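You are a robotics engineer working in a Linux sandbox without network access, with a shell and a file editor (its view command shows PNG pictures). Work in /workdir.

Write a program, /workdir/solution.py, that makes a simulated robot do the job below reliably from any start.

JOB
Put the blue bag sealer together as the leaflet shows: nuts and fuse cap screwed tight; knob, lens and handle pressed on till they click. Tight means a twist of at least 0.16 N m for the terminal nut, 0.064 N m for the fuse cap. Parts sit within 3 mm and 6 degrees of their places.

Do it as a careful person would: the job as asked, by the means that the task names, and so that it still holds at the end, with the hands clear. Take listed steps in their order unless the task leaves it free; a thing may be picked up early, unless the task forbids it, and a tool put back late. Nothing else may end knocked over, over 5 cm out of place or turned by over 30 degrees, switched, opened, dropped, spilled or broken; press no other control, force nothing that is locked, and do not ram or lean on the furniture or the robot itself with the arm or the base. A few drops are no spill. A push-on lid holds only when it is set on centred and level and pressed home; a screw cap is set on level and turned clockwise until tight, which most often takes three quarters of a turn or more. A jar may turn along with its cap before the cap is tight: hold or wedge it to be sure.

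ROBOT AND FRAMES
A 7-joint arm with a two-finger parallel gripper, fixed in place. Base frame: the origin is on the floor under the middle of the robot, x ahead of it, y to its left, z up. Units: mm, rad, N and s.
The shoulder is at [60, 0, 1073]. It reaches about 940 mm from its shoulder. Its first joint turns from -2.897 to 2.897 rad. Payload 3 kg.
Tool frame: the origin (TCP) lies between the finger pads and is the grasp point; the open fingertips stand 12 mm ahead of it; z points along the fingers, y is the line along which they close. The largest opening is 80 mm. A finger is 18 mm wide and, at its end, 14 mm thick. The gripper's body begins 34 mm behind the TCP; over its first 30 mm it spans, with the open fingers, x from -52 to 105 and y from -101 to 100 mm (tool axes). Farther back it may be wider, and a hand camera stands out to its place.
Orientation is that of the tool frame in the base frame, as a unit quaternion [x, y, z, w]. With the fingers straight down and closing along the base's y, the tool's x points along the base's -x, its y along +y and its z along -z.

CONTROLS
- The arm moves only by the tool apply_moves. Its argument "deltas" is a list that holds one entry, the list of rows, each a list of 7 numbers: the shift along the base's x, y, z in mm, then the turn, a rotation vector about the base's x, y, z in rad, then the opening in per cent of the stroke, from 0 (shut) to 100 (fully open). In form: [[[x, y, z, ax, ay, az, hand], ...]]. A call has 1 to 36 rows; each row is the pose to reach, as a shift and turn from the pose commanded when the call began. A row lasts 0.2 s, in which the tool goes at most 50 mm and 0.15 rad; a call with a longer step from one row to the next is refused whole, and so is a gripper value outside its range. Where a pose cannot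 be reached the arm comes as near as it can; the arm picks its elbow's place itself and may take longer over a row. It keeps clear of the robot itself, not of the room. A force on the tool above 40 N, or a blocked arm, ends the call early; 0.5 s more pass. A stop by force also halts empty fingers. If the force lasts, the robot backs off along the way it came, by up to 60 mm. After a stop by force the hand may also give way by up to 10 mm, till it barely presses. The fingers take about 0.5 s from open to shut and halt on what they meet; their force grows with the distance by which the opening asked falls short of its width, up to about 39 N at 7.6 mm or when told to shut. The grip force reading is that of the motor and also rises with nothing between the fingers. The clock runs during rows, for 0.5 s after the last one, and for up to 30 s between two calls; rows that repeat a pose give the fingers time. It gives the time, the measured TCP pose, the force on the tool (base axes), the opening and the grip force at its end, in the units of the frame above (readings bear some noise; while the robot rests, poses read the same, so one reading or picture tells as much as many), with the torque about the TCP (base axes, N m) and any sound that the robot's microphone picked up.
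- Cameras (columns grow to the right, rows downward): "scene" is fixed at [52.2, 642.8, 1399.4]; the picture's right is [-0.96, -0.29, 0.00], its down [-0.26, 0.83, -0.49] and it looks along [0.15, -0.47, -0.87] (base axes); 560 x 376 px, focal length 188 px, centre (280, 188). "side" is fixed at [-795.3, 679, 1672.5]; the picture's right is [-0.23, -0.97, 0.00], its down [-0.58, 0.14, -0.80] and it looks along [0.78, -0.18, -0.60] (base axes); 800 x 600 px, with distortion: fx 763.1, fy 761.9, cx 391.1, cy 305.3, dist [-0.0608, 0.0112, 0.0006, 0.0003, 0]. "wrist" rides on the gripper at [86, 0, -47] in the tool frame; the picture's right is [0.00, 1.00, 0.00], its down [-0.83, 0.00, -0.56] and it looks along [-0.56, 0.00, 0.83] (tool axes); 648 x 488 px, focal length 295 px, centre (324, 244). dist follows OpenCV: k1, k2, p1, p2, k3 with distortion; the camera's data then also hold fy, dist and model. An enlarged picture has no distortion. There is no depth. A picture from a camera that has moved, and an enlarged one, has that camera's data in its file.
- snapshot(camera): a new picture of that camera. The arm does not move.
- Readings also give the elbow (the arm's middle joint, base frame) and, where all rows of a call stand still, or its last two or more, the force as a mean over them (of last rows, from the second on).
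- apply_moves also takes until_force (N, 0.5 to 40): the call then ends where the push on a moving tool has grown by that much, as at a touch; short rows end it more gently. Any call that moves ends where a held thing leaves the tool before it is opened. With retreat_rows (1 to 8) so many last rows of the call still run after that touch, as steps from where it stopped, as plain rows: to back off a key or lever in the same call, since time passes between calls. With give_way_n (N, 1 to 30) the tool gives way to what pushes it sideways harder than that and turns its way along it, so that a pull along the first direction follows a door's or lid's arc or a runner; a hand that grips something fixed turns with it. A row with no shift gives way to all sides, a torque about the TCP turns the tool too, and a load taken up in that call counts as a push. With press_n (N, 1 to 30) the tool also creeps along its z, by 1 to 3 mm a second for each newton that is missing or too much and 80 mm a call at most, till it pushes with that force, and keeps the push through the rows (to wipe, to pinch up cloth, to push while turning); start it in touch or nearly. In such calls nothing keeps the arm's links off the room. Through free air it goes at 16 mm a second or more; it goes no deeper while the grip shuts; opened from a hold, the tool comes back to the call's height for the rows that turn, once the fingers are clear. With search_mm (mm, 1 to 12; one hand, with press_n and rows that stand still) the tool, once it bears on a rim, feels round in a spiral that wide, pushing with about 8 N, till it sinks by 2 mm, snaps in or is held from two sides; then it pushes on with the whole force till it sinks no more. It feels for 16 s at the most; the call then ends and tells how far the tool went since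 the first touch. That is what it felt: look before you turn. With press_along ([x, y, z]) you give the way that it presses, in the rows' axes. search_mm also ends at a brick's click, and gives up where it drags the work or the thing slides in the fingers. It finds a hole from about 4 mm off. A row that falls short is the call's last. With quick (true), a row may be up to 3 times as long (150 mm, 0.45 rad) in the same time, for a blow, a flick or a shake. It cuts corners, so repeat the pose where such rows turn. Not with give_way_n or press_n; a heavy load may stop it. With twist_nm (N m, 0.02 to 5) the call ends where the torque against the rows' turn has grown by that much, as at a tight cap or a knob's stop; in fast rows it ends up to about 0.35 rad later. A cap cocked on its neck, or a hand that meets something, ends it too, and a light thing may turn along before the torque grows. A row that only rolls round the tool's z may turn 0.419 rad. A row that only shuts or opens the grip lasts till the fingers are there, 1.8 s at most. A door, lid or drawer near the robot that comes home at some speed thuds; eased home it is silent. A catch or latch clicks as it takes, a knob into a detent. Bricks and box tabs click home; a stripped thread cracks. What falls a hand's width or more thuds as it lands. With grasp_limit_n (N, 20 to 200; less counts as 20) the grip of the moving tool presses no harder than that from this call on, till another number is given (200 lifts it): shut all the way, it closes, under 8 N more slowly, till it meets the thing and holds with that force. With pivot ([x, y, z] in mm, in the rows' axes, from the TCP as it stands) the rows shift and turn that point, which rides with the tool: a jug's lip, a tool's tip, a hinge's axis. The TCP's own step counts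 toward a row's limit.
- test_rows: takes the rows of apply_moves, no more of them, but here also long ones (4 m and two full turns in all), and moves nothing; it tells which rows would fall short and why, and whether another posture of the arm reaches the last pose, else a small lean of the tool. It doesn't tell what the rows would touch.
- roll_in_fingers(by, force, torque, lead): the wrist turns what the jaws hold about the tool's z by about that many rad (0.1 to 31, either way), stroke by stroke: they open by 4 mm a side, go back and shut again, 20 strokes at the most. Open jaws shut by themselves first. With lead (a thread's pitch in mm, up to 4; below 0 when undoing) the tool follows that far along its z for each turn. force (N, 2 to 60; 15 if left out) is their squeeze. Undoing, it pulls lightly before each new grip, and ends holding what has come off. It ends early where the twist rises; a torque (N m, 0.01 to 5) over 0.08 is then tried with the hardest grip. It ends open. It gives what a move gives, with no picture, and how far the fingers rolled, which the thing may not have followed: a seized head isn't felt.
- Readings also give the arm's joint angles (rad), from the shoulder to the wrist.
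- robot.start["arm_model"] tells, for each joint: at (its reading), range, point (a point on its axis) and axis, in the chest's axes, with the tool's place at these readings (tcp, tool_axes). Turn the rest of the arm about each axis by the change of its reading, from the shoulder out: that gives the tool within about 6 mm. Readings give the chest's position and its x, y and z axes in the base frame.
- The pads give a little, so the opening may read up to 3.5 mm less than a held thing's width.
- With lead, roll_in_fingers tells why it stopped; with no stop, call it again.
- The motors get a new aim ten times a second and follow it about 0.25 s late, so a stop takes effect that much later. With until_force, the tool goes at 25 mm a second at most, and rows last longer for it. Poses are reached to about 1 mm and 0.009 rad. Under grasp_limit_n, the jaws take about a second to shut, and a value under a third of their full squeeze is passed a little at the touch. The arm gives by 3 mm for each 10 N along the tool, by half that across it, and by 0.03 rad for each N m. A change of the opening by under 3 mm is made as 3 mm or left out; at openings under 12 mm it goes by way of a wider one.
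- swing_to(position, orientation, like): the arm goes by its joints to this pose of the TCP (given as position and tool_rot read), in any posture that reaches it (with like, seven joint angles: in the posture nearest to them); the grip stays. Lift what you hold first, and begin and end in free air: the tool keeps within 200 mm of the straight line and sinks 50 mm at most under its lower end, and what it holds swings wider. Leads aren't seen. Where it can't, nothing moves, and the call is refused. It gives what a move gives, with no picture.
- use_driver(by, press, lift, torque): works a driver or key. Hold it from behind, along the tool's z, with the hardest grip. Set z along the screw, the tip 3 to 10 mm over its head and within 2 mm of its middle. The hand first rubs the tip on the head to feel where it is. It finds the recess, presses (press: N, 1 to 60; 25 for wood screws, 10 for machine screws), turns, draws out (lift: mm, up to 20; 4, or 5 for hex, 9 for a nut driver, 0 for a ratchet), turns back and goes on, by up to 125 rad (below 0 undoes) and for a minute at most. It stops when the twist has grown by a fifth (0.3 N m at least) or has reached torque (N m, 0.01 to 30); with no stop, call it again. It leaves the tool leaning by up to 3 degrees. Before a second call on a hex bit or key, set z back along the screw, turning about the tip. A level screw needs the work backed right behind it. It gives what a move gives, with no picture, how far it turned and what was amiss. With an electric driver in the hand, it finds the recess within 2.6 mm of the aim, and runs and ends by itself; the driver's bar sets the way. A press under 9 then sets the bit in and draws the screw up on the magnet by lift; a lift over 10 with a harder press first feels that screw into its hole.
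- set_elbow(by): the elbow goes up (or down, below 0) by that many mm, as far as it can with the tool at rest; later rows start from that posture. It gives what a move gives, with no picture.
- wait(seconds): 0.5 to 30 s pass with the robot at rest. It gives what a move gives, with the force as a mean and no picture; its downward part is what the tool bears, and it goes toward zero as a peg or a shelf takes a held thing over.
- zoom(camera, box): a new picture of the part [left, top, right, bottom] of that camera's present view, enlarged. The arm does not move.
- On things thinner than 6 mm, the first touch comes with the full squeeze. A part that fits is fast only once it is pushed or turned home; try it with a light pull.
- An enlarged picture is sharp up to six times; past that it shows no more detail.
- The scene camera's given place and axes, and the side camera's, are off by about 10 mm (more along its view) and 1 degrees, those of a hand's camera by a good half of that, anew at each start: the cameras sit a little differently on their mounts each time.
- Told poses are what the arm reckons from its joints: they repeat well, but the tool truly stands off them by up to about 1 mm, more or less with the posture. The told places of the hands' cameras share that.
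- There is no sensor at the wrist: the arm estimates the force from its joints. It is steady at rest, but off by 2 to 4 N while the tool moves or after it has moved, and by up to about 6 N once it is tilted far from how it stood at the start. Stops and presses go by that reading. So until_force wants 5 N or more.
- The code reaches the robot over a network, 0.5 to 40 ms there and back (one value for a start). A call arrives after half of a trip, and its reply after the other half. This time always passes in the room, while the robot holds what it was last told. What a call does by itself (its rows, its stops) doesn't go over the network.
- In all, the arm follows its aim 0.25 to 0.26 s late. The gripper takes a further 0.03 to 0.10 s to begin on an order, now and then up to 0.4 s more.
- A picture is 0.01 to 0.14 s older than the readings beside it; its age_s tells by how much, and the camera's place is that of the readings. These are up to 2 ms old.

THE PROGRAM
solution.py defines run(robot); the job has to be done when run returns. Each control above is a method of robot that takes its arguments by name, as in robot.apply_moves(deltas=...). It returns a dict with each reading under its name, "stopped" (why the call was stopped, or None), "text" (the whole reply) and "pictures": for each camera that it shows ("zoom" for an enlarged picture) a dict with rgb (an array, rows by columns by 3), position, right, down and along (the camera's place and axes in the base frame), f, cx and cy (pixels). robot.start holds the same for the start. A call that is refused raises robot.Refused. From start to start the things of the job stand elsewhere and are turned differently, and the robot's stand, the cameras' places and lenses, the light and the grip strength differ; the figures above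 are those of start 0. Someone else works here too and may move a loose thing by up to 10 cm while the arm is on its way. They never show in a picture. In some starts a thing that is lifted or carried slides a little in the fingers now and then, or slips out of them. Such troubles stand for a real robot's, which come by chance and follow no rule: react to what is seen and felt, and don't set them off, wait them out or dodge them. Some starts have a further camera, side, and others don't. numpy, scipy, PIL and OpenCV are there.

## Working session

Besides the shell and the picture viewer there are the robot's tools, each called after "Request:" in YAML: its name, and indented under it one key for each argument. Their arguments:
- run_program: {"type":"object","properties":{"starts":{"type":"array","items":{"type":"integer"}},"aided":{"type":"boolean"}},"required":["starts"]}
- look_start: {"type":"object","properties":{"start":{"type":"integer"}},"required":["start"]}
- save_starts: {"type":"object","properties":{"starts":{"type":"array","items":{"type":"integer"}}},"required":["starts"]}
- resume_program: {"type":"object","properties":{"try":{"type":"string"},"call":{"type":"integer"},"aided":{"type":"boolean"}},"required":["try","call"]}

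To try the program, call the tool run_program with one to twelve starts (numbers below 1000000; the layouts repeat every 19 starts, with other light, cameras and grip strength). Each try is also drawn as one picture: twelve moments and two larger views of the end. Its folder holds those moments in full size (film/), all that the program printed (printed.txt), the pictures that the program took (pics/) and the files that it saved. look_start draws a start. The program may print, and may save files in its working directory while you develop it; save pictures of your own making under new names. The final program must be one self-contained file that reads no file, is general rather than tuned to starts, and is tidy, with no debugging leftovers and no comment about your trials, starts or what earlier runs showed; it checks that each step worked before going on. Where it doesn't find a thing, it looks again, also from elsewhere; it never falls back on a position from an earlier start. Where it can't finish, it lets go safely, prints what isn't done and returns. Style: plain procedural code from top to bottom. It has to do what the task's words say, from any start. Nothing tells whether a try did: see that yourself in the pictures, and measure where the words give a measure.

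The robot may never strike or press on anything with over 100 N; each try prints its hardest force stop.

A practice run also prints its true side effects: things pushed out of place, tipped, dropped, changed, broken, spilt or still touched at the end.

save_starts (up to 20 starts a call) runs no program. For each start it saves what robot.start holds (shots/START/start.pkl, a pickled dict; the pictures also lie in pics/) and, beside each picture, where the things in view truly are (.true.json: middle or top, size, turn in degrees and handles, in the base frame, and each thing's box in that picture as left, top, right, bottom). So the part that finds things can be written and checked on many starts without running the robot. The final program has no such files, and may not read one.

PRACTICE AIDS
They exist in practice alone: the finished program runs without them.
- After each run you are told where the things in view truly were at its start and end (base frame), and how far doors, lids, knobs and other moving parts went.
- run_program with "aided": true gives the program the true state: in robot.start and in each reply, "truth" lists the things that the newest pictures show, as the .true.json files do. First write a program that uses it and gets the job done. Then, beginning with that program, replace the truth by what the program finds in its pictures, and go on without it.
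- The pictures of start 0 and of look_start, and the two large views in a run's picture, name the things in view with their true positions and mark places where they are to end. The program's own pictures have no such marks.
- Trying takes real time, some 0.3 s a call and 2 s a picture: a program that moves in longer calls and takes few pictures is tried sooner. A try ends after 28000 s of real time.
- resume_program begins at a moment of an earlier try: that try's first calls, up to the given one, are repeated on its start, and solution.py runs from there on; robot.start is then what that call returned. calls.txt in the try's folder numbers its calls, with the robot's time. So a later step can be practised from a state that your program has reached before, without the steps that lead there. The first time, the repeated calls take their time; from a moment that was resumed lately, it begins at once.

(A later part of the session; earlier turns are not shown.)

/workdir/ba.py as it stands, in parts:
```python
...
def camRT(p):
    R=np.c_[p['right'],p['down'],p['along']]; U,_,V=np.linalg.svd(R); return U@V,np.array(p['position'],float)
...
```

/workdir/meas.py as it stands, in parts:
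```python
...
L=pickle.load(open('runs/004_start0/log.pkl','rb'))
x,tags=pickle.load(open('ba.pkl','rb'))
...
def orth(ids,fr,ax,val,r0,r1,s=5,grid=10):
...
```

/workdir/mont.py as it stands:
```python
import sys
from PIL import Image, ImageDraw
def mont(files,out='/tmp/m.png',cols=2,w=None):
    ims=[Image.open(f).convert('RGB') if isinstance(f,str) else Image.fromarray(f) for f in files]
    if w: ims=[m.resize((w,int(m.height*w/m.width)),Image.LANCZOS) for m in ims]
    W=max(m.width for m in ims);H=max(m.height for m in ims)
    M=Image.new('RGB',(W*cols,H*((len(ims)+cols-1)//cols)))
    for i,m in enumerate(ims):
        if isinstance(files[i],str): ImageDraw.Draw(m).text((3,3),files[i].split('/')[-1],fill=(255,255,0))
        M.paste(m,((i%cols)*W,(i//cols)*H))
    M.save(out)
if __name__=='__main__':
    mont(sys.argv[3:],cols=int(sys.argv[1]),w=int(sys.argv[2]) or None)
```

View /tmp/m.png

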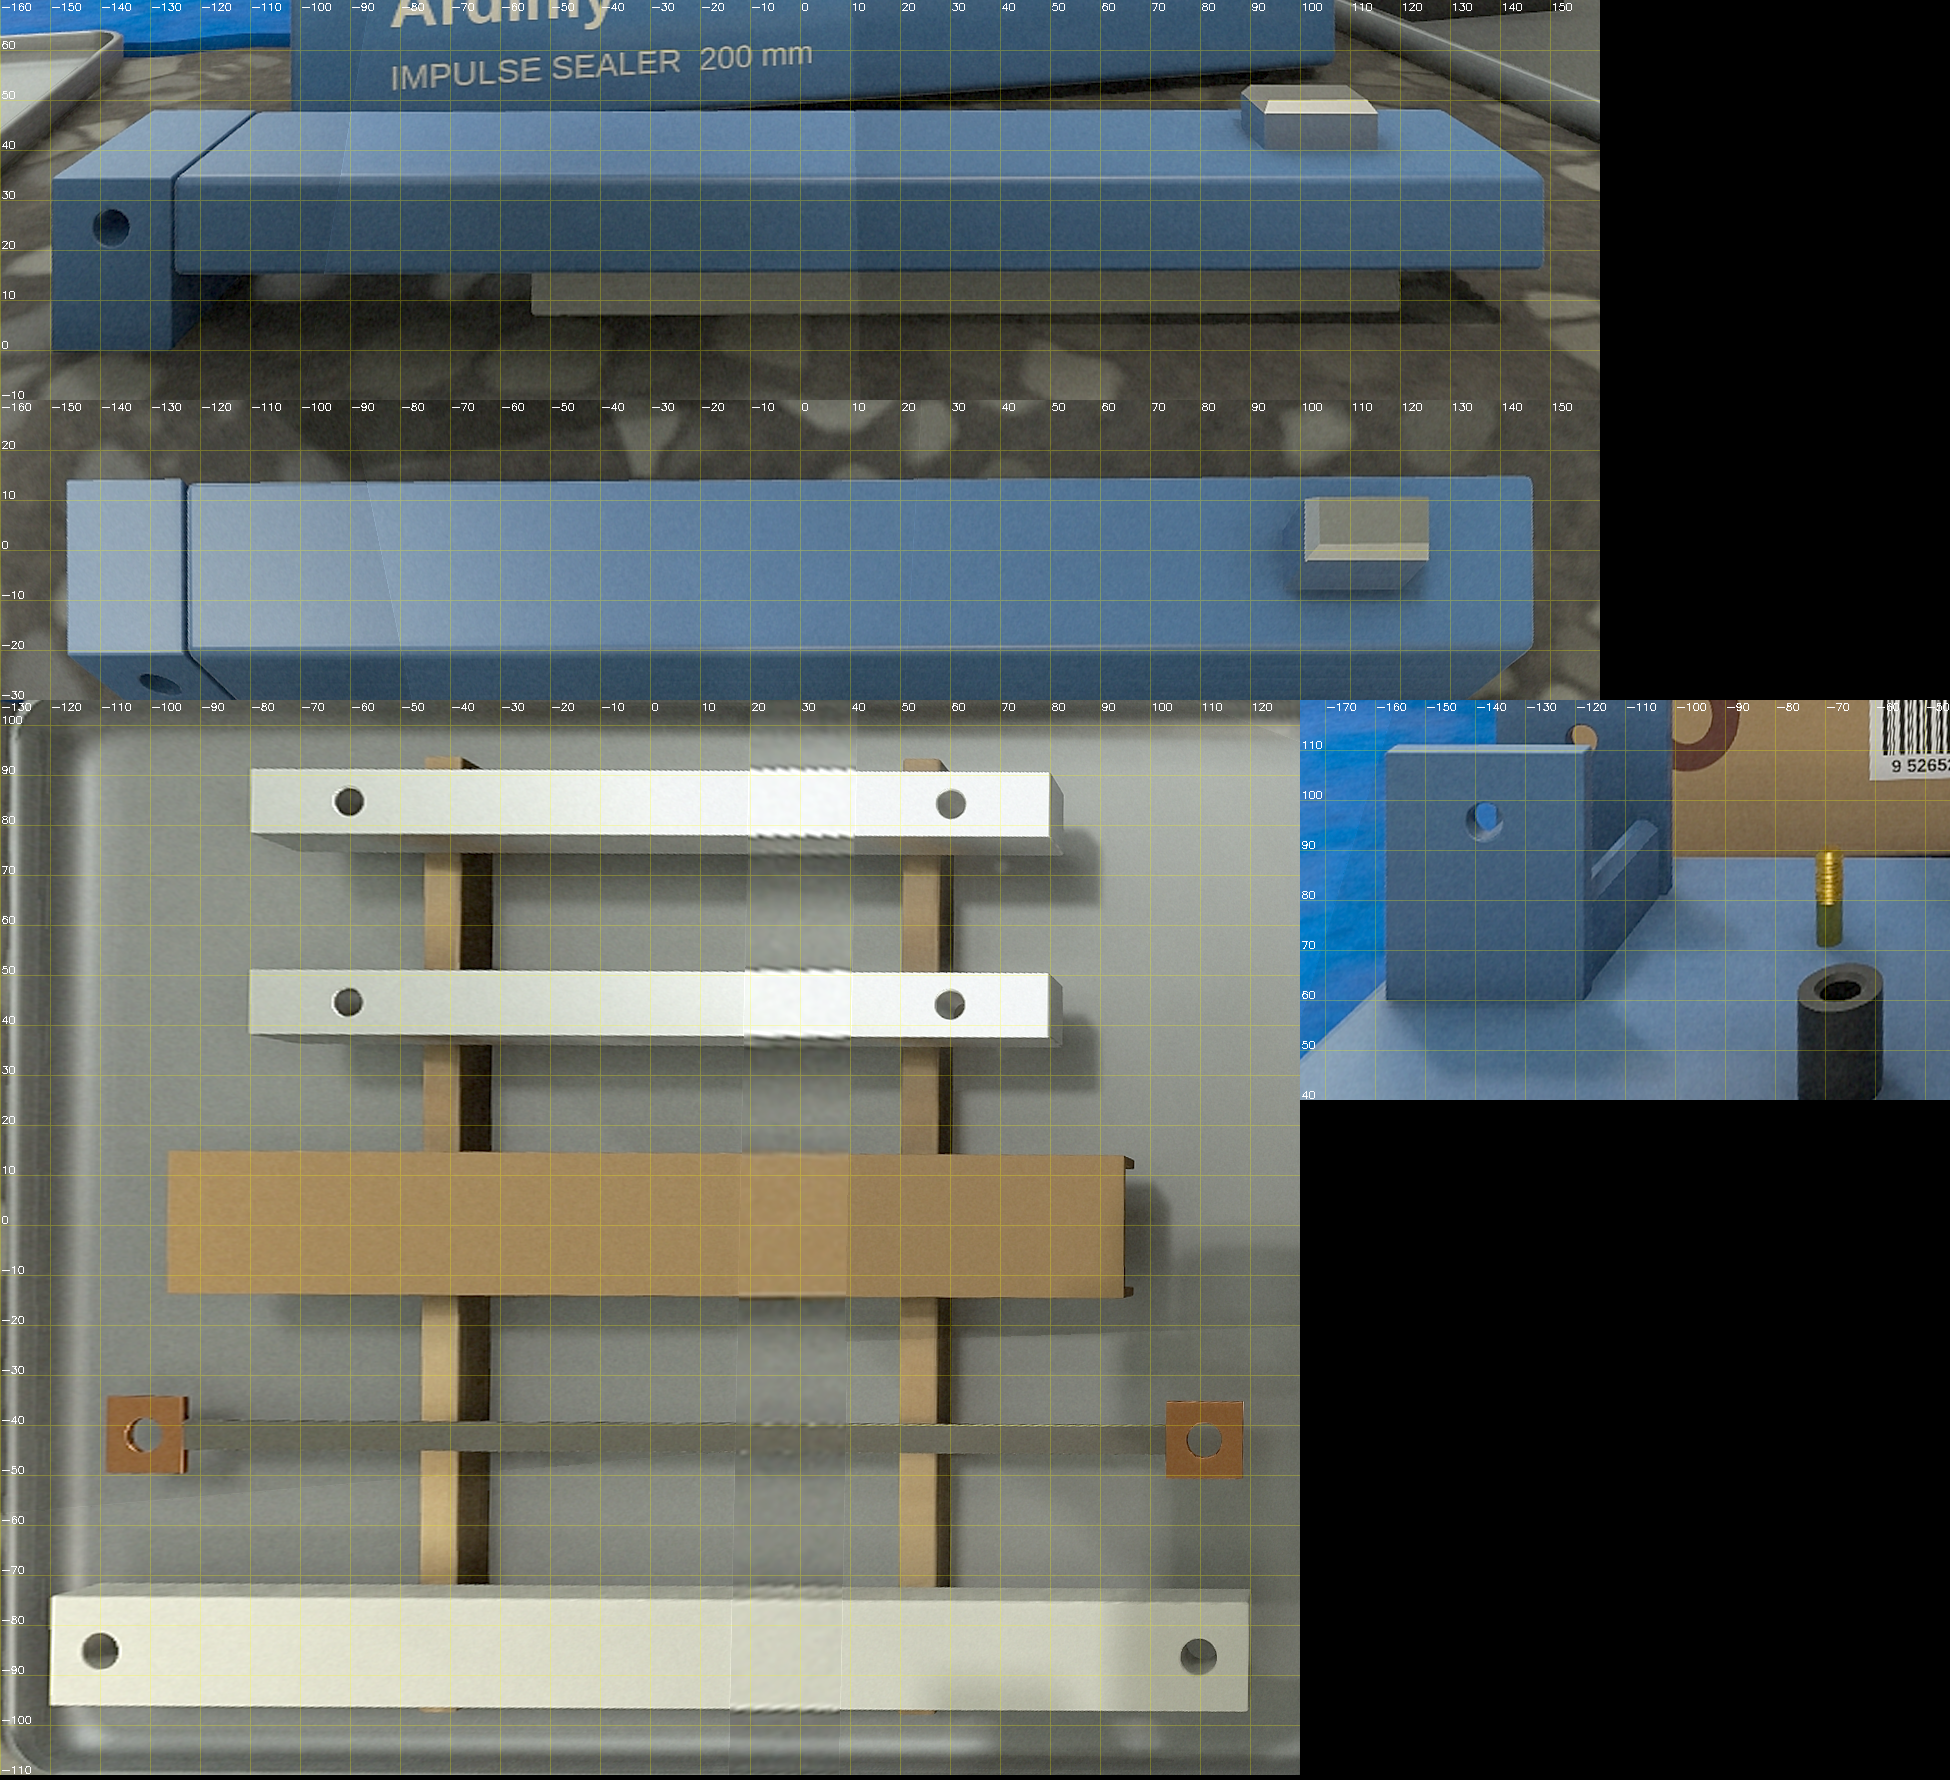

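```bash
mkdir -p /workdir/src; cd /workdir; cat > src/10_geometry.py <<'E'
import cv2
import numpy as np
from scipy.optimize import least_squares
from scipy.spatial.transform import Rotation


# ---------------------------------------------------------------- poses (4 x 4 matrices, mm and rad)

def pose(shift=(0, 0, 0), turn=(0, 0, 0)):
    T = np.eye(4)
    T[:3, :3] = Rotation.from_rotvec(turn).as_matrix()
    T[:3, 3] = shift
    return T


def level_pose(place, yaw):
    return pose(place, (0, 0, yaw))


def inverse(T):
    return np.linalg.inv(T)


def apply(T, points):
    return np.asarray(points, float) @ T[:3, :3].T + T[:3, 3]


def yaw_of(T):
    return np.arctan2(T[1, 0], T[0, 0])


def turn_of(T):
    return Rotation.from_matrix(T[:3, :3]).as_rotvec()


def wrap(angle):
    return (angle + np.pi) % (2 * np.pi) - np.pi


def unit(vectors):
    return vectors / np.maximum(np.linalg.norm(vectors, axis=-1, keepdims=True), 1e-9)

E
cat > src/20_edges.py <<'E'

# ---------------------------------------------------------------- outlines of shapes
# A shape is a list of edges ("line", "ring", "flank") and of solids that hide edges ("box", "rod").

def line(a, b):
    return [("line", np.array(a, float), np.array(b, float))]


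def ring(centre, radius, axis=2):
    return [("ring", np.array(centre, float), radius, axis)]


def solid_box(low, high):
    return [("box", np.array(low, float), np.array(high, float))]


def solid_rod(foot, radius, length, axis=2):
    return [("rod", np.array(foot, float), radius, length, axis)]


def flank(foot, radius, length, axis=2):
    foot = np.array(foot, float)
    return [("flank", foot, foot + length * np.eye(3)[axis], radius)]


def rod(foot, radius, length, axis=2, bevel=(0, 0)):
    """A cylinder whose top is bevelled by (width, height)."""
    top = np.array(foot, float) + length * np.eye(3)[axis]
    shape = flank(foot, radius, length - bevel[1], axis) + solid_rod(foot, radius, length - bevel[1], axis)
    shape += ring(foot, radius, axis) + ring(top - bevel[1] * np.eye(3)[axis], radius, axis)
    if bevel[1]:
        shape += ring(top, radius - bevel[0], axis) + solid_rod(foot, radius - bevel[0], length, axis)
    return shape


def block(low, high, fillet=0.0):
    """A box, with sharp or rounded edges."""
    low, high = np.array(low, float) + fillet, np.array(high, float) - fillet
    shape = solid_box(low - 0.7 * fillet, high + 0.7 * fillet)
    for axis in range(3):
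        for first in (low, high):
            for second in (low, high):
                a = low.copy()
                a[(axis + 1) % 3], a[(axis + 2) % 3] = first[(axis + 1) % 3], second[(axis + 2) % 3]
                length = high[axis] - low[axis]
                shape += flank(a, fillet, length, axis) if fillet else line(a, a + length * np.eye(3)[axis])
    return shape


def outline(shape, eye, step):
    """Points on the edges as seen from the eye, their directions and the number of their edge."""
    points, ways, owners = [], [], []
    for number, (kind, start, *rest) in enumerate(shape):
        if kind == "ring":
            radius, axis = rest
            count = max(12, int(2 * np.pi * radius / step))
            angle = (np.arange(count) + 0.5) * 2 * np.pi / count
            a, b = np.eye(3)[(axis + 1) % 3], np.eye(3)[(axis + 2) % 3]
            P = start + radius * (np.outer(np.cos(angle), a) + np.outer(np.sin(angle), b))
            D = np.outer(-np.sin(angle), a) + np.outer(np.cos(angle), b)
        elif kind in ("line", "flank"):
            span = rest[0] - start
            count = int(np.clip(np.linalg.norm(span) / step, 2, 50))
            P = start + np.outer((np.arange(count) + 0.5) / count, span)
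            way = unit(span)
            if kind == "flank":
                toward = eye - start - way * ((eye - start) @ way)
                sine = min(rest[1] / np.linalg.norm(toward), 0.99)
                ahead, aside = unit(toward) * sine, np.cross(way, unit(toward)) * np.sqrt(1 - sine ** 2)
                P = np.vstack([P + rest[1] * (ahead + aside), P + rest[1] * (ahead - aside)])
            D = np.tile(way, (len(P), 1))
        else:
            continue
        points.append(P)
        ways.append(D)
        owners.append(np.full(len(P), number))
    return np.vstack(points), np.vstack(ways), np.concatenate(owners)


def hidden(shape, points, eye, margin):
    """Which points have a solid of the shape, grown by the margin, between them and the eye."""
    rays = eye - points
    rays = np.where(np.abs(rays) < 1e-9, 1e-9, rays)
    covered = np.zeros(len(points), bool)
    for kind, start, *rest in shape:
        if kind == "box":
            a, b = (start - margin - points) / rays, (rest[0] + margin - points) / rays
            near, far = np.minimum(a, b).max(axis=1), np.maximum(a, b).min(axis=1)
        elif kind == "rod":
            radius, length, axis = rest
            across = [(axis + 1) % 3, (axis + 2) % 3]
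            offset, ray = (points - start)[:, across], rays[:, across]
            square, mixed = (ray ** 2).sum(axis=1), (offset * ray).sum(axis=1)
            root = np.sqrt(np.maximum(mixed ** 2 - square * ((offset ** 2).sum(axis=1) - (radius + margin) ** 2), 0))
            a = (start[axis] - margin - points[:, axis]) / rays[:, axis]
            b = (start[axis] + length + margin - points[:, axis]) / rays[:, axis]
            near = np.maximum((-mixed - root) / square, np.minimum(a, b))
            far = np.minimum((-mixed + root) / square, np.maximum(a, b))
        else:
            continue
        covered |= (far > np.maximum(near, 0)) & (near < 1)
    return covered


# ---------------------------------------------------------------- fitting a shape to pictures
# A view holds a picture ("rgb", and "tones" for finding edges), its lens ("f", "centre"), the camera's
# pose ("camera") and the shapes that may stand in the way ("screens": pairs of shape and pose).

def tones_of(rgb):
    red, green, blue = cv2.split(cv2.GaussianBlur(rgb.astype(np.float32), (0, 0), 0.8))
    return cv2.merge([(red + 2 * green + blue) / 4, 0.8 * (red - green), 0.7 * (blue - green)])


def project(view, points):
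    local = apply(inverse(view["camera"]), points)
    depth = np.maximum(local[..., 2:], 1.0)
    return local[..., :2] / depth * view["f"] + view["centre"]


def in_picture(view, pixels, border=4):
    height, width = view["rgb"].shape[:2]
    return ((pixels > border) & (pixels < (width - 1 - border, height - 1 - border))).all(axis=-1)


def sample(image, pixels):
    pixels = np.asarray(pixels, np.float32)
    values = cv2.remap(image, pixels.reshape(len(pixels), -1, 2), None, cv2.INTER_LINEAR,
                       borderMode=cv2.BORDER_REPLICATE)
    return values.reshape(pixels.shape[:-1] + image.shape[2:])


def seen_edges(view, shape, T, step, screens=()):
    """The shape's visible edge points (in its own frame), their pixels, and the edges' normals there."""
    eye = view["camera"][:3, 3]
    own_eye = apply(inverse(T), eye)
    points, ways, owners = outline(shape, own_eye, step)
    placed = apply(T, points)
    pixels = project(view, placed)
    along = project(view, apply(T, points + 0.1 * ways)) - pixels
    scale = view["f"] / np.linalg.norm(placed - eye, axis=1)
    keep = in_picture(view, pixels) & (np.linalg.norm(along, axis=1) > 0.02 * scale)
    keep &= ~hidden(shape, points, own_eye, -0.12)
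    for other, place in list(view["screens"]) + list(screens):
        back = inverse(place)
        keep &= ~hidden(other, apply(back, placed), apply(back, eye), 0.0)
    along = unit(along[keep])
    return {"view": view, "points": points[keep], "pixels": pixels[keep], "owners": owners[keep],
            "normals": np.c_[-along[:, 1], along[:, 0]], "scale": scale[keep]}


def contrast_across(edges, reach):
    """The picture's contrast at whole-pixel offsets of -reach to reach across each edge point."""
    normals = edges["normals"][:, None, None, :]
    offsets = np.arange(-reach - 1, reach + 2)[None, :, None, None]
    sideways = np.array([-2.0, -1.0, 0.0, 1.0, 2.0])[None, None, :, None] * normals[..., ::-1] * (1, -1)
    profile = sample(edges["view"]["tones"], edges["pixels"][:, None, None, :] + offsets * normals + sideways)
    profile = profile.mean(axis=2)
    return np.linalg.norm(profile[:, 2:] - profile[:, :-2], axis=2) / 2


def edge_candidates(edges, reach):
    """The three most marked edges across each point: their offsets in pixels and their weights."""
    contrast = contrast_across(edges, reach + 1)
    before, middle, after = contrast[:, :-2], contrast[:, 1:-1], contrast[:, 2:]
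    floor = np.maximum(1.5, 0.2 * middle.max(axis=1, keepdims=True))
    strength = np.where((middle >= before) & (middle > after) & (middle > floor), middle, 0)
    offsets = np.arange(-reach, reach + 1) + 0.5 * (after - before) / np.maximum(2 * middle - before - after, 1e-6)
    best = np.argsort(-strength, axis=1)[:, :3]
    strength = np.take_along_axis(strength, best, axis=1)
    return np.take_along_axis(offsets, best, axis=1), strength ** 2 / (strength ** 2 + 16.0)


def edge_motion(edges, T):
    """Pixels that each edge point moves across its edge per mm and rad of the shape's own motion."""
    motion = []
    for change in np.diag([0.1, 0.1, 0.1, 1e-3, 1e-3, 1e-3]):
        moved = project(edges["view"], apply(T @ pose(change[:3], change[3:]), edges["points"]))
        motion.append(((moved - edges["pixels"]) * edges["normals"]).sum(axis=1) / change.sum())
    return np.array(motion).T


def fit(shape, start, views, freedom, reach=2.0, step=1.5, screens=()):
    """Moves the shape onto the edges in the views. Freedom is the expected error of the start pose
    along and about the shape's own axes, reach the distance in mm over which edges attract it.
    Returns the pose and the share of the outline that lies on an edge."""
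    T, share = start, 0.0
    stiffness = 1 / np.maximum(np.array(freedom, float), 1e-6) ** 2
    for width in np.geomspace(reach, 0.25, 5):
        found = []
        for view in views:
            edges = seen_edges(view, shape, T, step, screens)
            if len(edges["points"]):
                spread = np.maximum(width * edges["scale"], 1.0)
                found.append((*edge_candidates(edges, int(1.5 * np.median(spread)) + 2), edge_motion(edges, T),
                              spread, np.hypot(0.6, 0.15 * edges["scale"])))
        if not found:
            return start, 0.0
        offsets, strength, motion, spread, noise = (np.concatenate(part) for part in zip(*found))
        gone = inverse(start) @ T
        gone, change = np.r_[gone[:3, 3], turn_of(gone)], np.zeros(6)
        for _ in range(6):
            gap = offsets - (motion @ change)[:, None]
            weight = strength * np.exp(-(gap / spread[:, None]) ** 2)
            weight /= (weight.sum(axis=1, keepdims=True) + 0.2) * (4 * noise[:, None] ** 2)
            change = np.linalg.solve(motion.T @ (motion * weight.sum(axis=1)[:, None]) + np.diag(stiffness),
                                     motion.T @ (weight * offsets).sum(axis=1) - stiffness * gone)
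        T = T @ pose(change[:3], change[3:])
        share = float(np.mean((strength * (np.abs(gap) < 1.5 * noise[:, None])).max(axis=1)))
    return T, share

E
cat > devfit.py <<'E'
import numpy as np,cv2,glob,os
for f in sorted(glob.glob('/workdir/src/[1-3]*.py')): exec(compile(open(f).read(),f,'exec'))
from mont import mont
np.set_printoptions(suppress=True,linewidth=200,precision=2)
def overlay(view,shape,T,step=1.0,screens=(),img=None,up=1,col=(255,0,255)):
    im=img if img is not None else cv2.resize((255*(view['rgb']/255)**.7).astype('u1'),None,fx=up,fy=up,interpolation=cv2.INTER_CUBIC)
    e=seen_edges(view,shape,T,step,screens)
    for p in e['pixels']:
        q=((p+.5)*up-.5)*16; cv2.circle(im,(int(q[0]),int(q[1])),8,col,-1,cv2.LINE_AA,4)
    return im
def fitdims(fn,dims,T,views,fixed=(),freedom=(1,1,1,0,0,1),widths=(1.5,1,.6,.4,.3,.25,.25),step=1.0):
    dims=dict(dims); keys=[k for k in dims if k not in fixed]
    for width in widths:
        shape=fn(**dims); rows=[]
        for v in views:
            e=seen_edges(v,shape,T,step)
            if not len(e['points']): continue
            sp=np.maximum(width*e['scale'],1); off,st=edge_candidates(e,int(1.5*np.median(sp))+2)
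            J=[edge_motion(e,T)]
            eye=apply(inverse(T),v['camera'][:3,3]); P0,_,_=outline(shape,eye,step)
            from scipy.spatial import cKDTree
            idx=cKDTree(P0).query(e['points'])[1]
            for k in keys:
                for h in(1e-4,-1e-4):
                    P1,_,_=outline(fn(**{**dims,k:dims[k]+h}),eye,step)
                    if len(P1)==len(P0): break
                if len(P1)!=len(P0): P1=P0
                J.append((((project(v,apply(T,P1[idx]))-e['pixels'])*e['normals']).sum(1)/h)[:,None])
            rows.append((off,st,np.hstack(J),sp,np.hypot(.6,.15*e['scale'])))
        off,st,J,sp,no=(np.concatenate(p) for p in zip(*rows)); ch=np.zeros(J.shape[1])
        K=np.r_[[1e-3 if f else 1e12 for f in freedom],np.full(len(keys),.3)]
        for _ in range(8):
            gap=off-(J@ch)[:,None]; w=st*np.exp(-(gap/sp[:,None])**2); w/=(w.sum(1,keepdims=True)+.2)*no[:,None]**2
            H=J.T@(J*w.sum(1)[:,None])+np.diag(K); ch=np.linalg.solve(H,J.T@(w*off).sum(1))
        T=T@pose(ch[:3],ch[3:6])
        for k,c in zip(keys,ch[6:]): dims[k]+=c
    print({k:round(float(v),2) for k,v in dims.items()},T[:3,3],np.degrees(turn_of(T)),'share %.2f'%np.mean((st*(abs(gap)<1.5*no[:,None])).max(1)))
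    return dims,T
def mkviews(L):
    out=[]
    for p in L:
        C=np.eye(4);C[:3,:3]=p['R'];C[:3,3]=p['t']
        out.append(dict(rgb=p['rgb'],tones=tones_of(p['rgb']),f=p['f'],centre=np.array([p['cx']-.5,p['cy']-.5]),camera=C,screens=[],tag=p['tag']))
    return out
E
cat > m_case.py <<'E'
from devfit import *
from meas import L
V=mkviews(L)
def case(H,z0,fr,hx,hy,s1,s2,sy,sr,sh,p1,p2,pd,pr,ph,fx,cy,hr,hh,hi,tx,tr,th,ar,ah,lx,lr,lh,br,bh,b0,b1,bi,bo,bt,ox,oz,orr):
    s=block((-hx,-hy,z0),(hx,hy,H),fr)
    for x in(s1,s2): s+=rod((x,sy,H),sr,sh-H,bevel=(.8,.8))
    for x in(p1,p2):
        for y in(sy-pd,sy+pd): s+=rod((x,y,H),pr,ph-H,bevel=(.8,.8))
    s+=rod((fx,cy,H),hr,hh-H)+ring((fx,cy,hh),hi)
    s+=ring((tx,cy,th),tr)+rod((tx,cy,th),ar,ah-th,bevel=(.8,.8))
    s+=ring((lx,cy,lh),lr)+rod((lx,cy,lh),br,bh-lh,bevel=(1,1))
    s+=block((b0,sy-bo,H),(b1,sy-bi,bt))+block((b0,sy+bi,H),(b1,sy+bo,bt))+solid_box((b0,sy-bi,H),(b1,sy+bi,H+15))
    s+=ring((ox,sy-bo,oz),orr,1)+ring((ox,sy+bi,oz),orr,1)
    return s
d=dict(H=60,z0=3,fr=4,hx=165,hy=52.5,s1=-75,s2=145,sy=12.5,sr=2.5,sh=79,p1=-25,p2=95,pd=21.5,pr=2,ph=71,fx=-60,cy=-35.5,hr=7.5,hh=77,hi=4.6,tx=35,tr=7,th=61,ar=3,ah=71,lx=115,lr=9,lh=61,br=4,bh=69,b0=-157.5,b1=-118,bi=19,bo=22,bt=110,ox=-138,oz=96,orr=3.7)
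T=level_pose((414.5,491.4,702.45),np.radians(-47.25))
T,sh=fit(case(**d),T,V[:25],(3,3,3,0,0,.03));print(T[:3,3],np.degrees(yaw_of(T)),sh)
d,T=fitdims(case,d,T,V[:25],fixed=('hx','hy','bt'))
mont([overlay(V[i],case(**d),T,1.5) for i in(1,2,4,11,14,16)],cols=3)
E
time python3 m_case.py
```

```text
[414.9  491.27 702.45] -47.270329710832456 0.5638279914855957
{'H': 60.35, 'z0': 5.37, 'fr': 4.27, 'hx': 165.0, 'hy': 52.5, 's1': -75.1, 's2': 144.88, 'sy': 12.12, 'sr': 2.78, 'sh': 80.12, 'p1': -25.11, 'p2': 94.82, 'pd': 21.5, 'pr': 1.93, 'ph': 72.22, 'fx': -60.09, 'cy': -35.89, 'hr': 7.47, 'hh': 78.31, 'hi': 4.53, 'tx': 34.87, 'tr': 7.0, 'th': 62.33, 'ar': 2.91, 'ah': 73.13, 'lx': 114.78, 'lr': 9.1, 'lh': 61.11, 'br': 3.98, 'bh': 69.92, 'b0': -157.84, 'b1': -118.22, 'bi': 18.93, 'bo': 22.63, 'bt': 110.0, 'ox': -138.08, 'oz': 96.09, 'orr': 3.74} [415.17 491.35 702.05] [ -0.    -0.   -47.33] share 0.76
real	0m31.803s
user	0m31.375s
sys	0m0.774s
```

View /tmp/m.png

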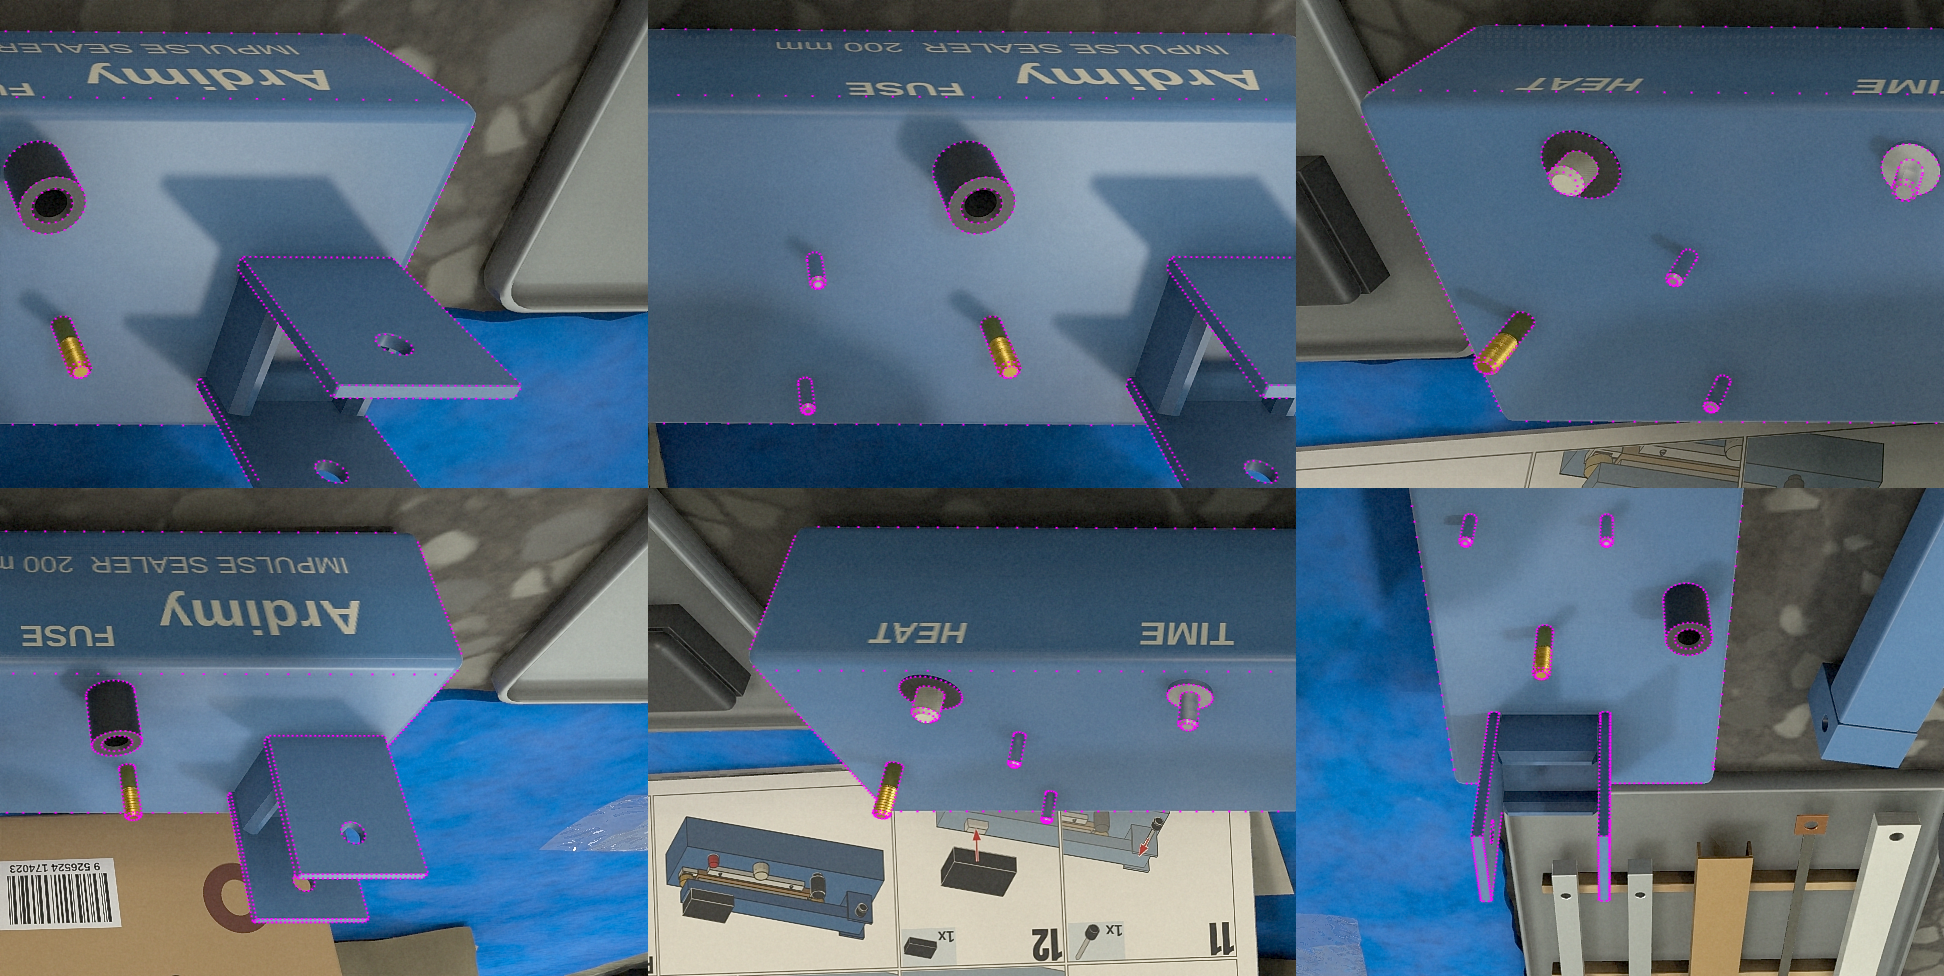

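```bash
cd /workdir; python3 - <<'E'
s=open('src/20_edges.py').read()
s=s.replace('''    shape = solid_box(low - 0.7 * fillet, high + 0.7 * fillet)
    for axis in range(3):
''','''    shape = [] if fillet else solid_box(low, high)
    for axis in range(3):
        if fillet:
            shape += solid_box(low - fillet * np.eye(3)[axis], high + fillet * np.eye(3)[axis])
''')
open('src/20_edges.py','w').write(s)
E
cat > m_parts.py <<'E'
from devfit import *
from meas import L
V=mkviews(L); ims=[]
def tagged(*t): return [v for v in V if v['tag'] in t]
def small(name): return [v for v in V if v['tag'][2:]==name]
def do(fn,d,c,yaw,views,fixed=(),show=(),freedom=(1,1,1,0,0,0)):
    T=level_pose(c,np.radians(yaw))
    T,sh=fit(fn(**d),T,views,(2,2,1,0,0,.02*freedom[5]))
    print(fn.__name__,end=' ')
    d,T=fitdims(fn,d,T,views,fixed=fixed,freedom=freedom,step=.7)
    for i in show: ims.append(overlay(views[i],fn(**d),T,1.))
def nut(r,h,hr): return rod((0,0,0),r,h)+ring((0,0,h),hr)
do(nut,dict(r=11.3,h=13,hr=3),(575,211,706),0,small('terminal nut')[::2],show=(1,))
def cap(r,h,bw,bh): return rod((0,0,0),r,h,bevel=(bw,bh))
do(cap,dict(r=11.2,h=27,bw=1.5,bh=3),(672,279,706),0,small('fuse cap'),show=(1,))
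def knob(r,h,bw,bh): return rod((0,0,0),r,h,bevel=(bw,bh))
do(knob,dict(r=12.2,h=17,bw=1.7,bh=5),(489,176,707),0,small('timer knob'),show=(2,))
def lens(r,h,bw,bh): return rod((0,0,0),r,h,bevel=(bw,bh))
do(lens,dict(r=8.5,h=15,bw=2,bh=3),(502,239,706),0,small('lamp lens'),show=(1,))
def fuse(r,h,bw,cz,cr,w,bt,bx,by): return rod((0,0,bt),r,h-bt,bevel=(bw,bw))+ring((0,0,cz),r)+block((bx-w,by-w,0),(bx+w,by+w,bt),.8)
do(fuse,dict(r=3.15,h=32,bw=.6,cz=26,cr=3,w=10,bt=13,bx=0,by=0),(584,143,706),-45,small('ceramic fuse'),show=(1,),freedom=(1,1,1,0,0,1))
def pin(r,hr,hl,l,bw,bh): return rod((0,0,0),hr,-0+hl,1)+rod((0,hl,0),r,l-hl,1,bevel=(bw,bh))
def pin(r,hr,hl,l,bw,bh,e1,e2): return ring((0,0,0),hr-e1,1)+rod((0,e2,0),hr,hl-e2,1)+rod((0,hl,0),r,l-hl,1,bevel=(bw,bh))
a=np.radians(45)
do(pin,dict(r=3,hr=8,hl=16,l=71,bw=1,bh=1.5,e1=1,e2=1),(672-35.5*np.cos(a),231-35.5*np.sin(a),720),-45,small('hinge pin')+small('fuse cap')[1:2],show=(1,2),freedom=(1,1,1,0,0,1))
def handle(x,y,h0,h,fr,x2,y2): return block((-x,-y,0),(x,y,h0))+block((-x2,-y2,h0-fr),(x2,y2,h),fr)
do(handle,dict(x=36,y=23,h0=12,h=19.5,fr=3,x2=36,y2=23),(605,308,706),-45,small('arm handle'),show=(1,2),freedom=(1,1,1,0,0,1))
mont(ims,cols=3); ims=[]
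S=tagged('s0','s1'); fr=(1,1,1,0,0,1)
def bar(x,y,h,hx,hr): return block((-x,-y,0),(x,y,h))+ring((-hx,0,h),hr)+ring((hx,0,h),hr)
do(bar,dict(x=120,y=11,h=8,hx=110,hr=3.6),(45,660,714),-46.3,S,freedom=fr)
def rail(x,y,h,hx,hr): return bar(x,y,h,hx,hr)
do(rail,dict(x=80,y=6.5,h=9,hx=60,hr=3),(139,750,714),-46.3,S,freedom=fr)
def cover(x,y,h): return block((-x,-y,0),(x,y,h))
do(cover,dict(x=95,y=14,h=10),(107,720,714),-46.3,S,freedom=fr)
def element(x0,x1,y,w,hx,hr):
    return sum((block((min(s*x0,s*x1),-y,0),(max(s*x0,s*x1),y,1))+ring((s*hx,0,1),hr) for s in(-1,1)),[])+block((-x0,-w,0),(x0,w,1))
do(element,dict(x0=102,x1=118,y=8,w=3,hx=110,hr=3.6),(75,689,714),-46.3,S,freedom=fr)
def arm(x1,y,h,b,z0,fr,y2,hx,hz,hr,t0,t1,ty,th,p0,p1,py):
    return block((-150,-y,0),(b,y,h))+block((b,-y2,z0),(x1,y2,h),fr)+ring((hx,-y,hz),hr,1)+ring((hx,y,hz),hr,1)+block((t0,-ty,h),(t1,ty,th))+block((p0,-py,0),(p1,py,z0))
do(arm,dict(x1=150,y=18,h=35,b=-126,z0=15,fr=2,y2=18,hx=-138,hz=25,hr=3.7,t0=97,t1=121,ty=6,th=43,p0=-55,p1=125,py=6),(281,419,702.4),-58,tagged('a0','a1','a2'),freedom=fr,show=(3,5,7))
mont(ims,'/tmp/m2.png',cols=3)
E
time python3 m_parts.py
```

```text
nut {'r': 11.55, 'h': 9.99, 'hr': 3.32} [575.28 210.83 709.41] [-0. -0. -0.] share 0.87
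cap {'r': 11.65, 'h': 26.89, 'bw': 1.14, 'bh': 2.5} [672.21 279.62 706.47] [-0. -0. -0.] share 0.73
knob {'r': 12.52, 'h': 17.05, 'bw': 1.51, 'bh': 5.08} [488.63 176.4  707.51] [ 0.  0. -0.] share 0.84
lens {'r': 7.51, 'h': 14.05, 'bw': 0.01, 'bh': 0.0} [501.67 239.03 705.43] [-0.  0.  0.] share 0.68
fuse {'r': 3.08, 'h': 32.27, 'bw': 0.5, 'cz': 26.54, 'cr': 3.0, 'w': 9.57, 'bt': 12.57, 'bx': 0.02, 'by': -0.03} [583.86 142.91 706.17] [ -0.     0.   -44.83] share 0.79
pin {'r': 3.0, 'hr': 7.98, 'hl': 15.07, 'l': 70.94, 'bw': 1.62, 'bh': 3.66, 'e1': 1.45, 'e2': 2.29} [647.1  205.57 720.29] [  0.    -0.   -44.88] share 0.63
handle {'x': 36.27, 'y': 22.88, 'h0': 14.22, 'h': 19.39, 'fr': 5.17, 'x2': 36.13, 'y2': 23.36} [604.71 308.77 706.51] [  0.    -0.   -44.96] share 0.73
bar {'x': 119.98, 'y': 10.95, 'h': 7.84, 'hx': 110.17, 'hr': 3.62} [ 44.73 660.5  713.96] [ -0.    -0.   -46.26] share 0.87
rail {'x': 79.75, 'y': 6.47, 'h': 8.85, 'hx': 60.08, 'hr': 2.77} [138.93 750.69 713.82] [ -0.    -0.   -46.28] share 0.84
cover {'x': 95.04, 'y': 14.19, 'h': 9.65} [107.06 720.09 713.88] [ -0.    -0.   -46.27] share 0.84
element {'x0': 102.24, 'x1': 118.12, 'y': 7.99, 'w': 3.03, 'hx': 110.21, 'hr': 3.46} [ 75.19 689.69 713.98] [ -0.   -0.  -46.3] share 0.80
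arm {'x1': 149.67, 'y': 17.85, 'h': 34.54, 'b': -126.51, 'z0': 14.47, 'fr': 2.36, 'y2': 18.12, 'hx': -138.29, 'hz': 24.71, 'hr': 3.54, 't0': 97.43, 't1': 121.52, 'ty': 6.1, 'th': 42.34, 'p0': -57.39, 'p1': 126.31, 'py': 5.48} [281.35 418.37 702.74] [  0.     0.   -57.67] share 0.79
real	0m13.380s
user	0m13.352s
sys	0m0.715s
```

View /tmp/m.png

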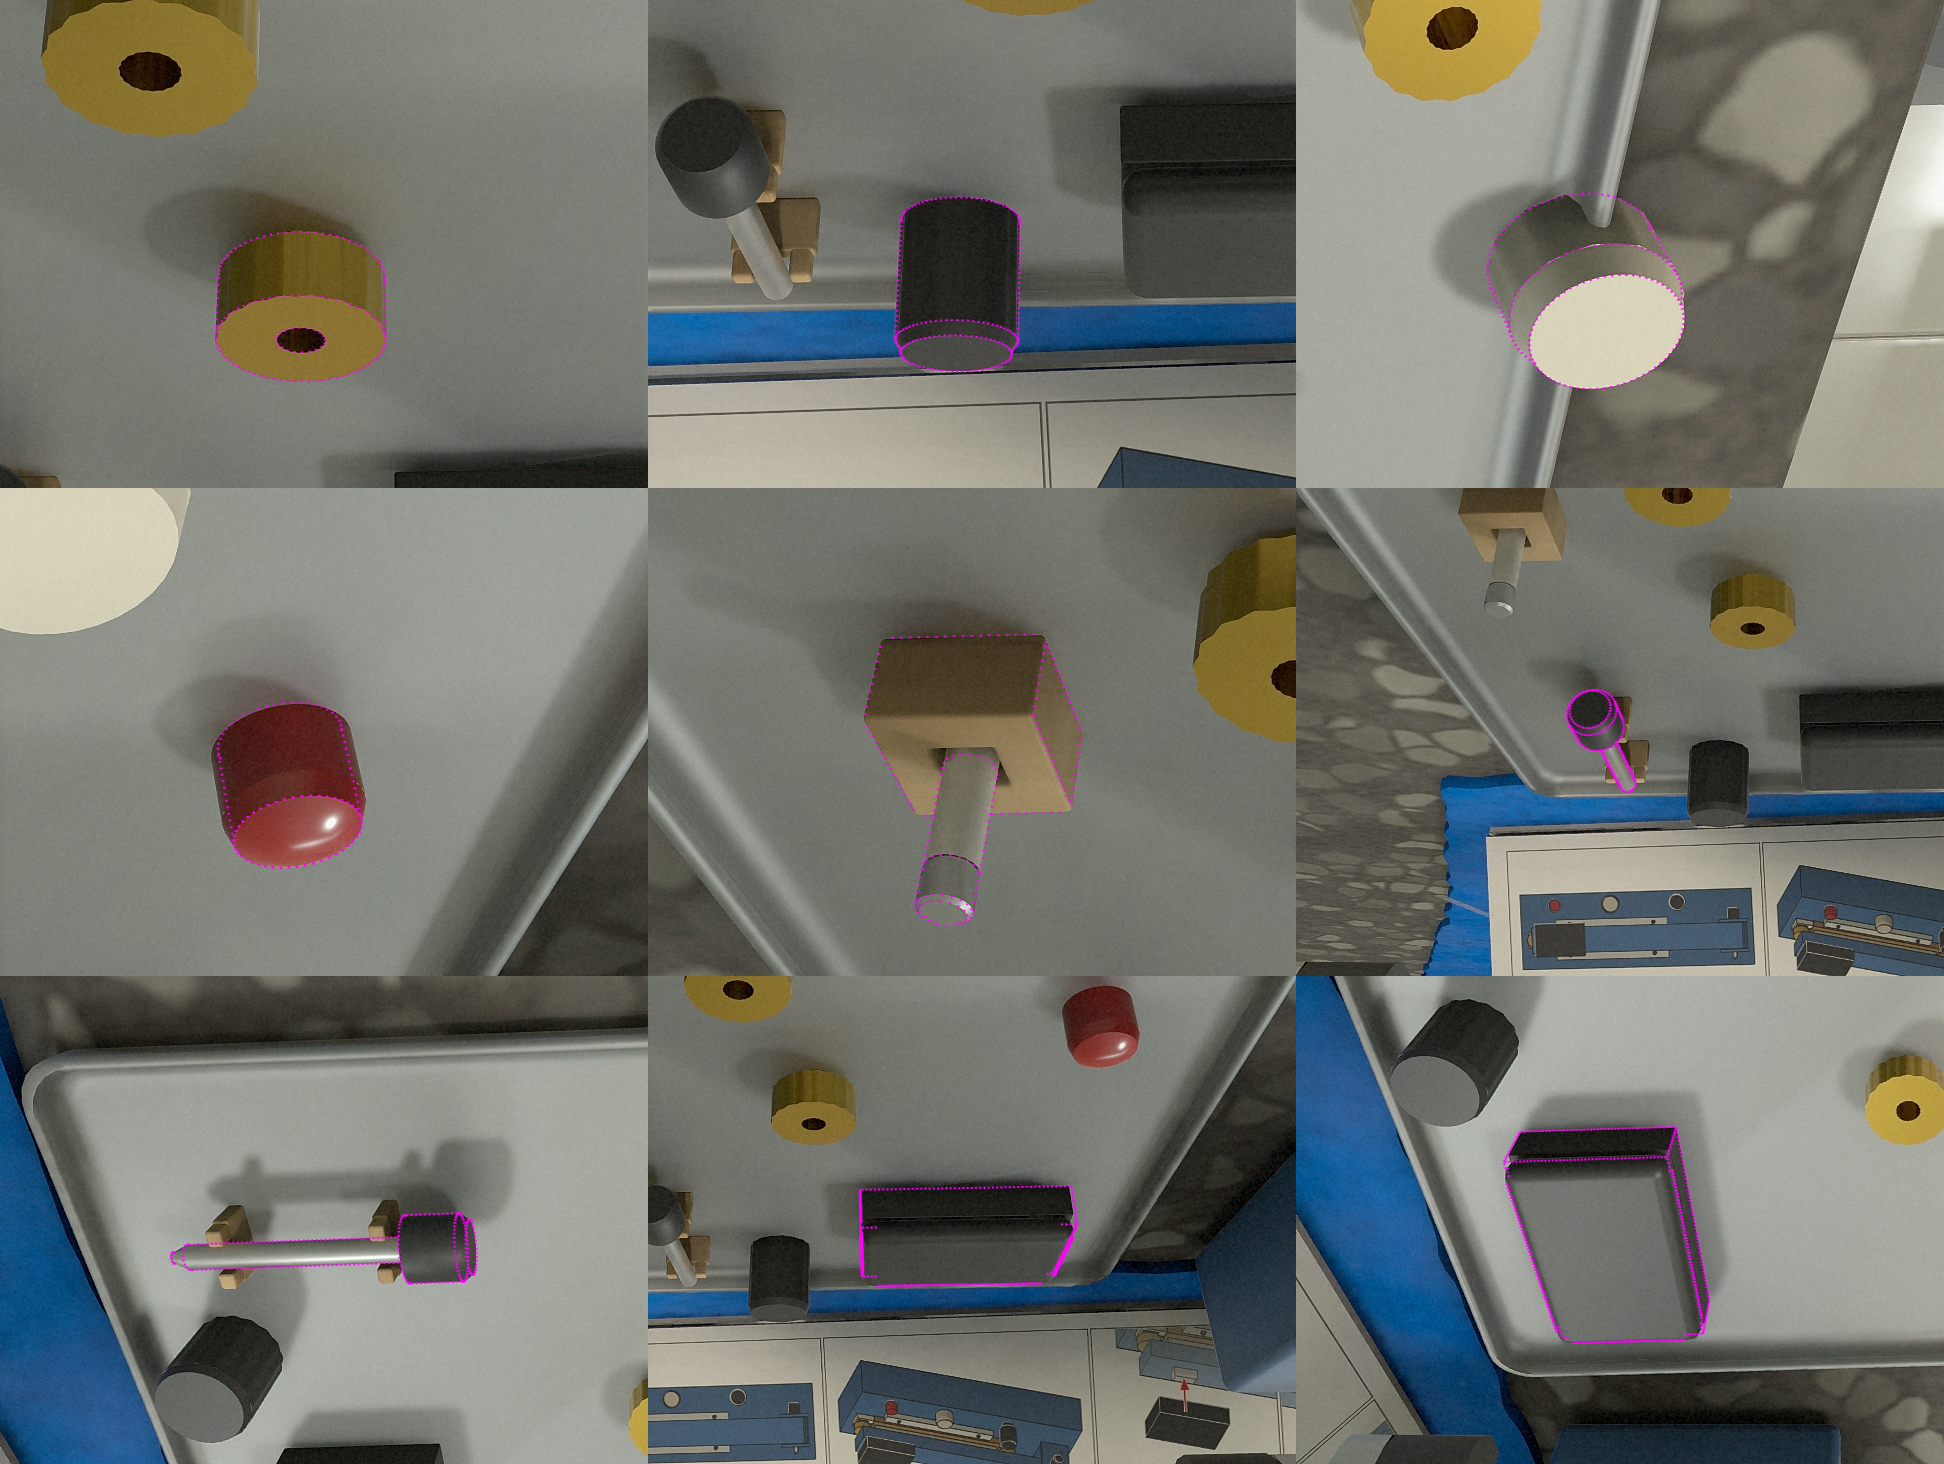

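```bash
cd /workdir; cat > m_fing.py <<'E'
from devfit import *
import meas
from meas import L,orth,x,plane
from ba import camRT
M=[]
for p in L:
    if p['f']>300: continue
    R,t=camRT(p);C=np.eye(4);C[:3,:3]=R;C[:3,3]=t
    W=np.eye(4);W[:3,:3]=Rotation.from_quat(p['read']['tool_rot']).as_matrix();W[:3,3]=p['read']['position']
    m=inverse(W)@C;M.append(np.r_[m[:3,3],np.degrees(Rotation.from_matrix(m[:3,:3]).as_euler('YXZ'))])
M=np.array(M);print(M.mean(0),M.std(0))
m=M.mean(0);told=np.eye(4);told[:3,:3]=Rotation.from_euler('YXZ',m[3:],degrees=True).as_matrix();told[:3,3]=m[:3]
mount=told@pose(x[:3],x[3:6]/1000);print(mount)
for p in L[74:]: p['R']=mount[:3,:3];p['t']=mount[:3,3]
print([p['read']['width'] for p in L[74:]])
I=(np.eye(3),np.zeros(3))
ims=[orth(ids,I,0,9,(-60,60),(-25,25),8,5) for ids in([74,75,76],[80,81,82],[83,84])]
mont(ims+[L[78]['rgb'],L[81]['rgb'],L[84]['rgb']],cols=2)
E
python3 m_fing.py
```

```text
[ 85.65   0.19 -47.65 -34.19  -0.04  89.96] [0.14 0.22 0.12 0.04 0.05 0.07]
[[  0.    -0.83  -0.56  92.67]
 [  1.     0.     0.01   1.64]
 [ -0.01  -0.56   0.83 -49.15]
 [  0.     0.     0.     1.  ]]
[79.9, 79.9, 79.9, 47.9, 47.9, 47.9, 24.1, 24.1, 24.1, 0.0, 0.0]
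```

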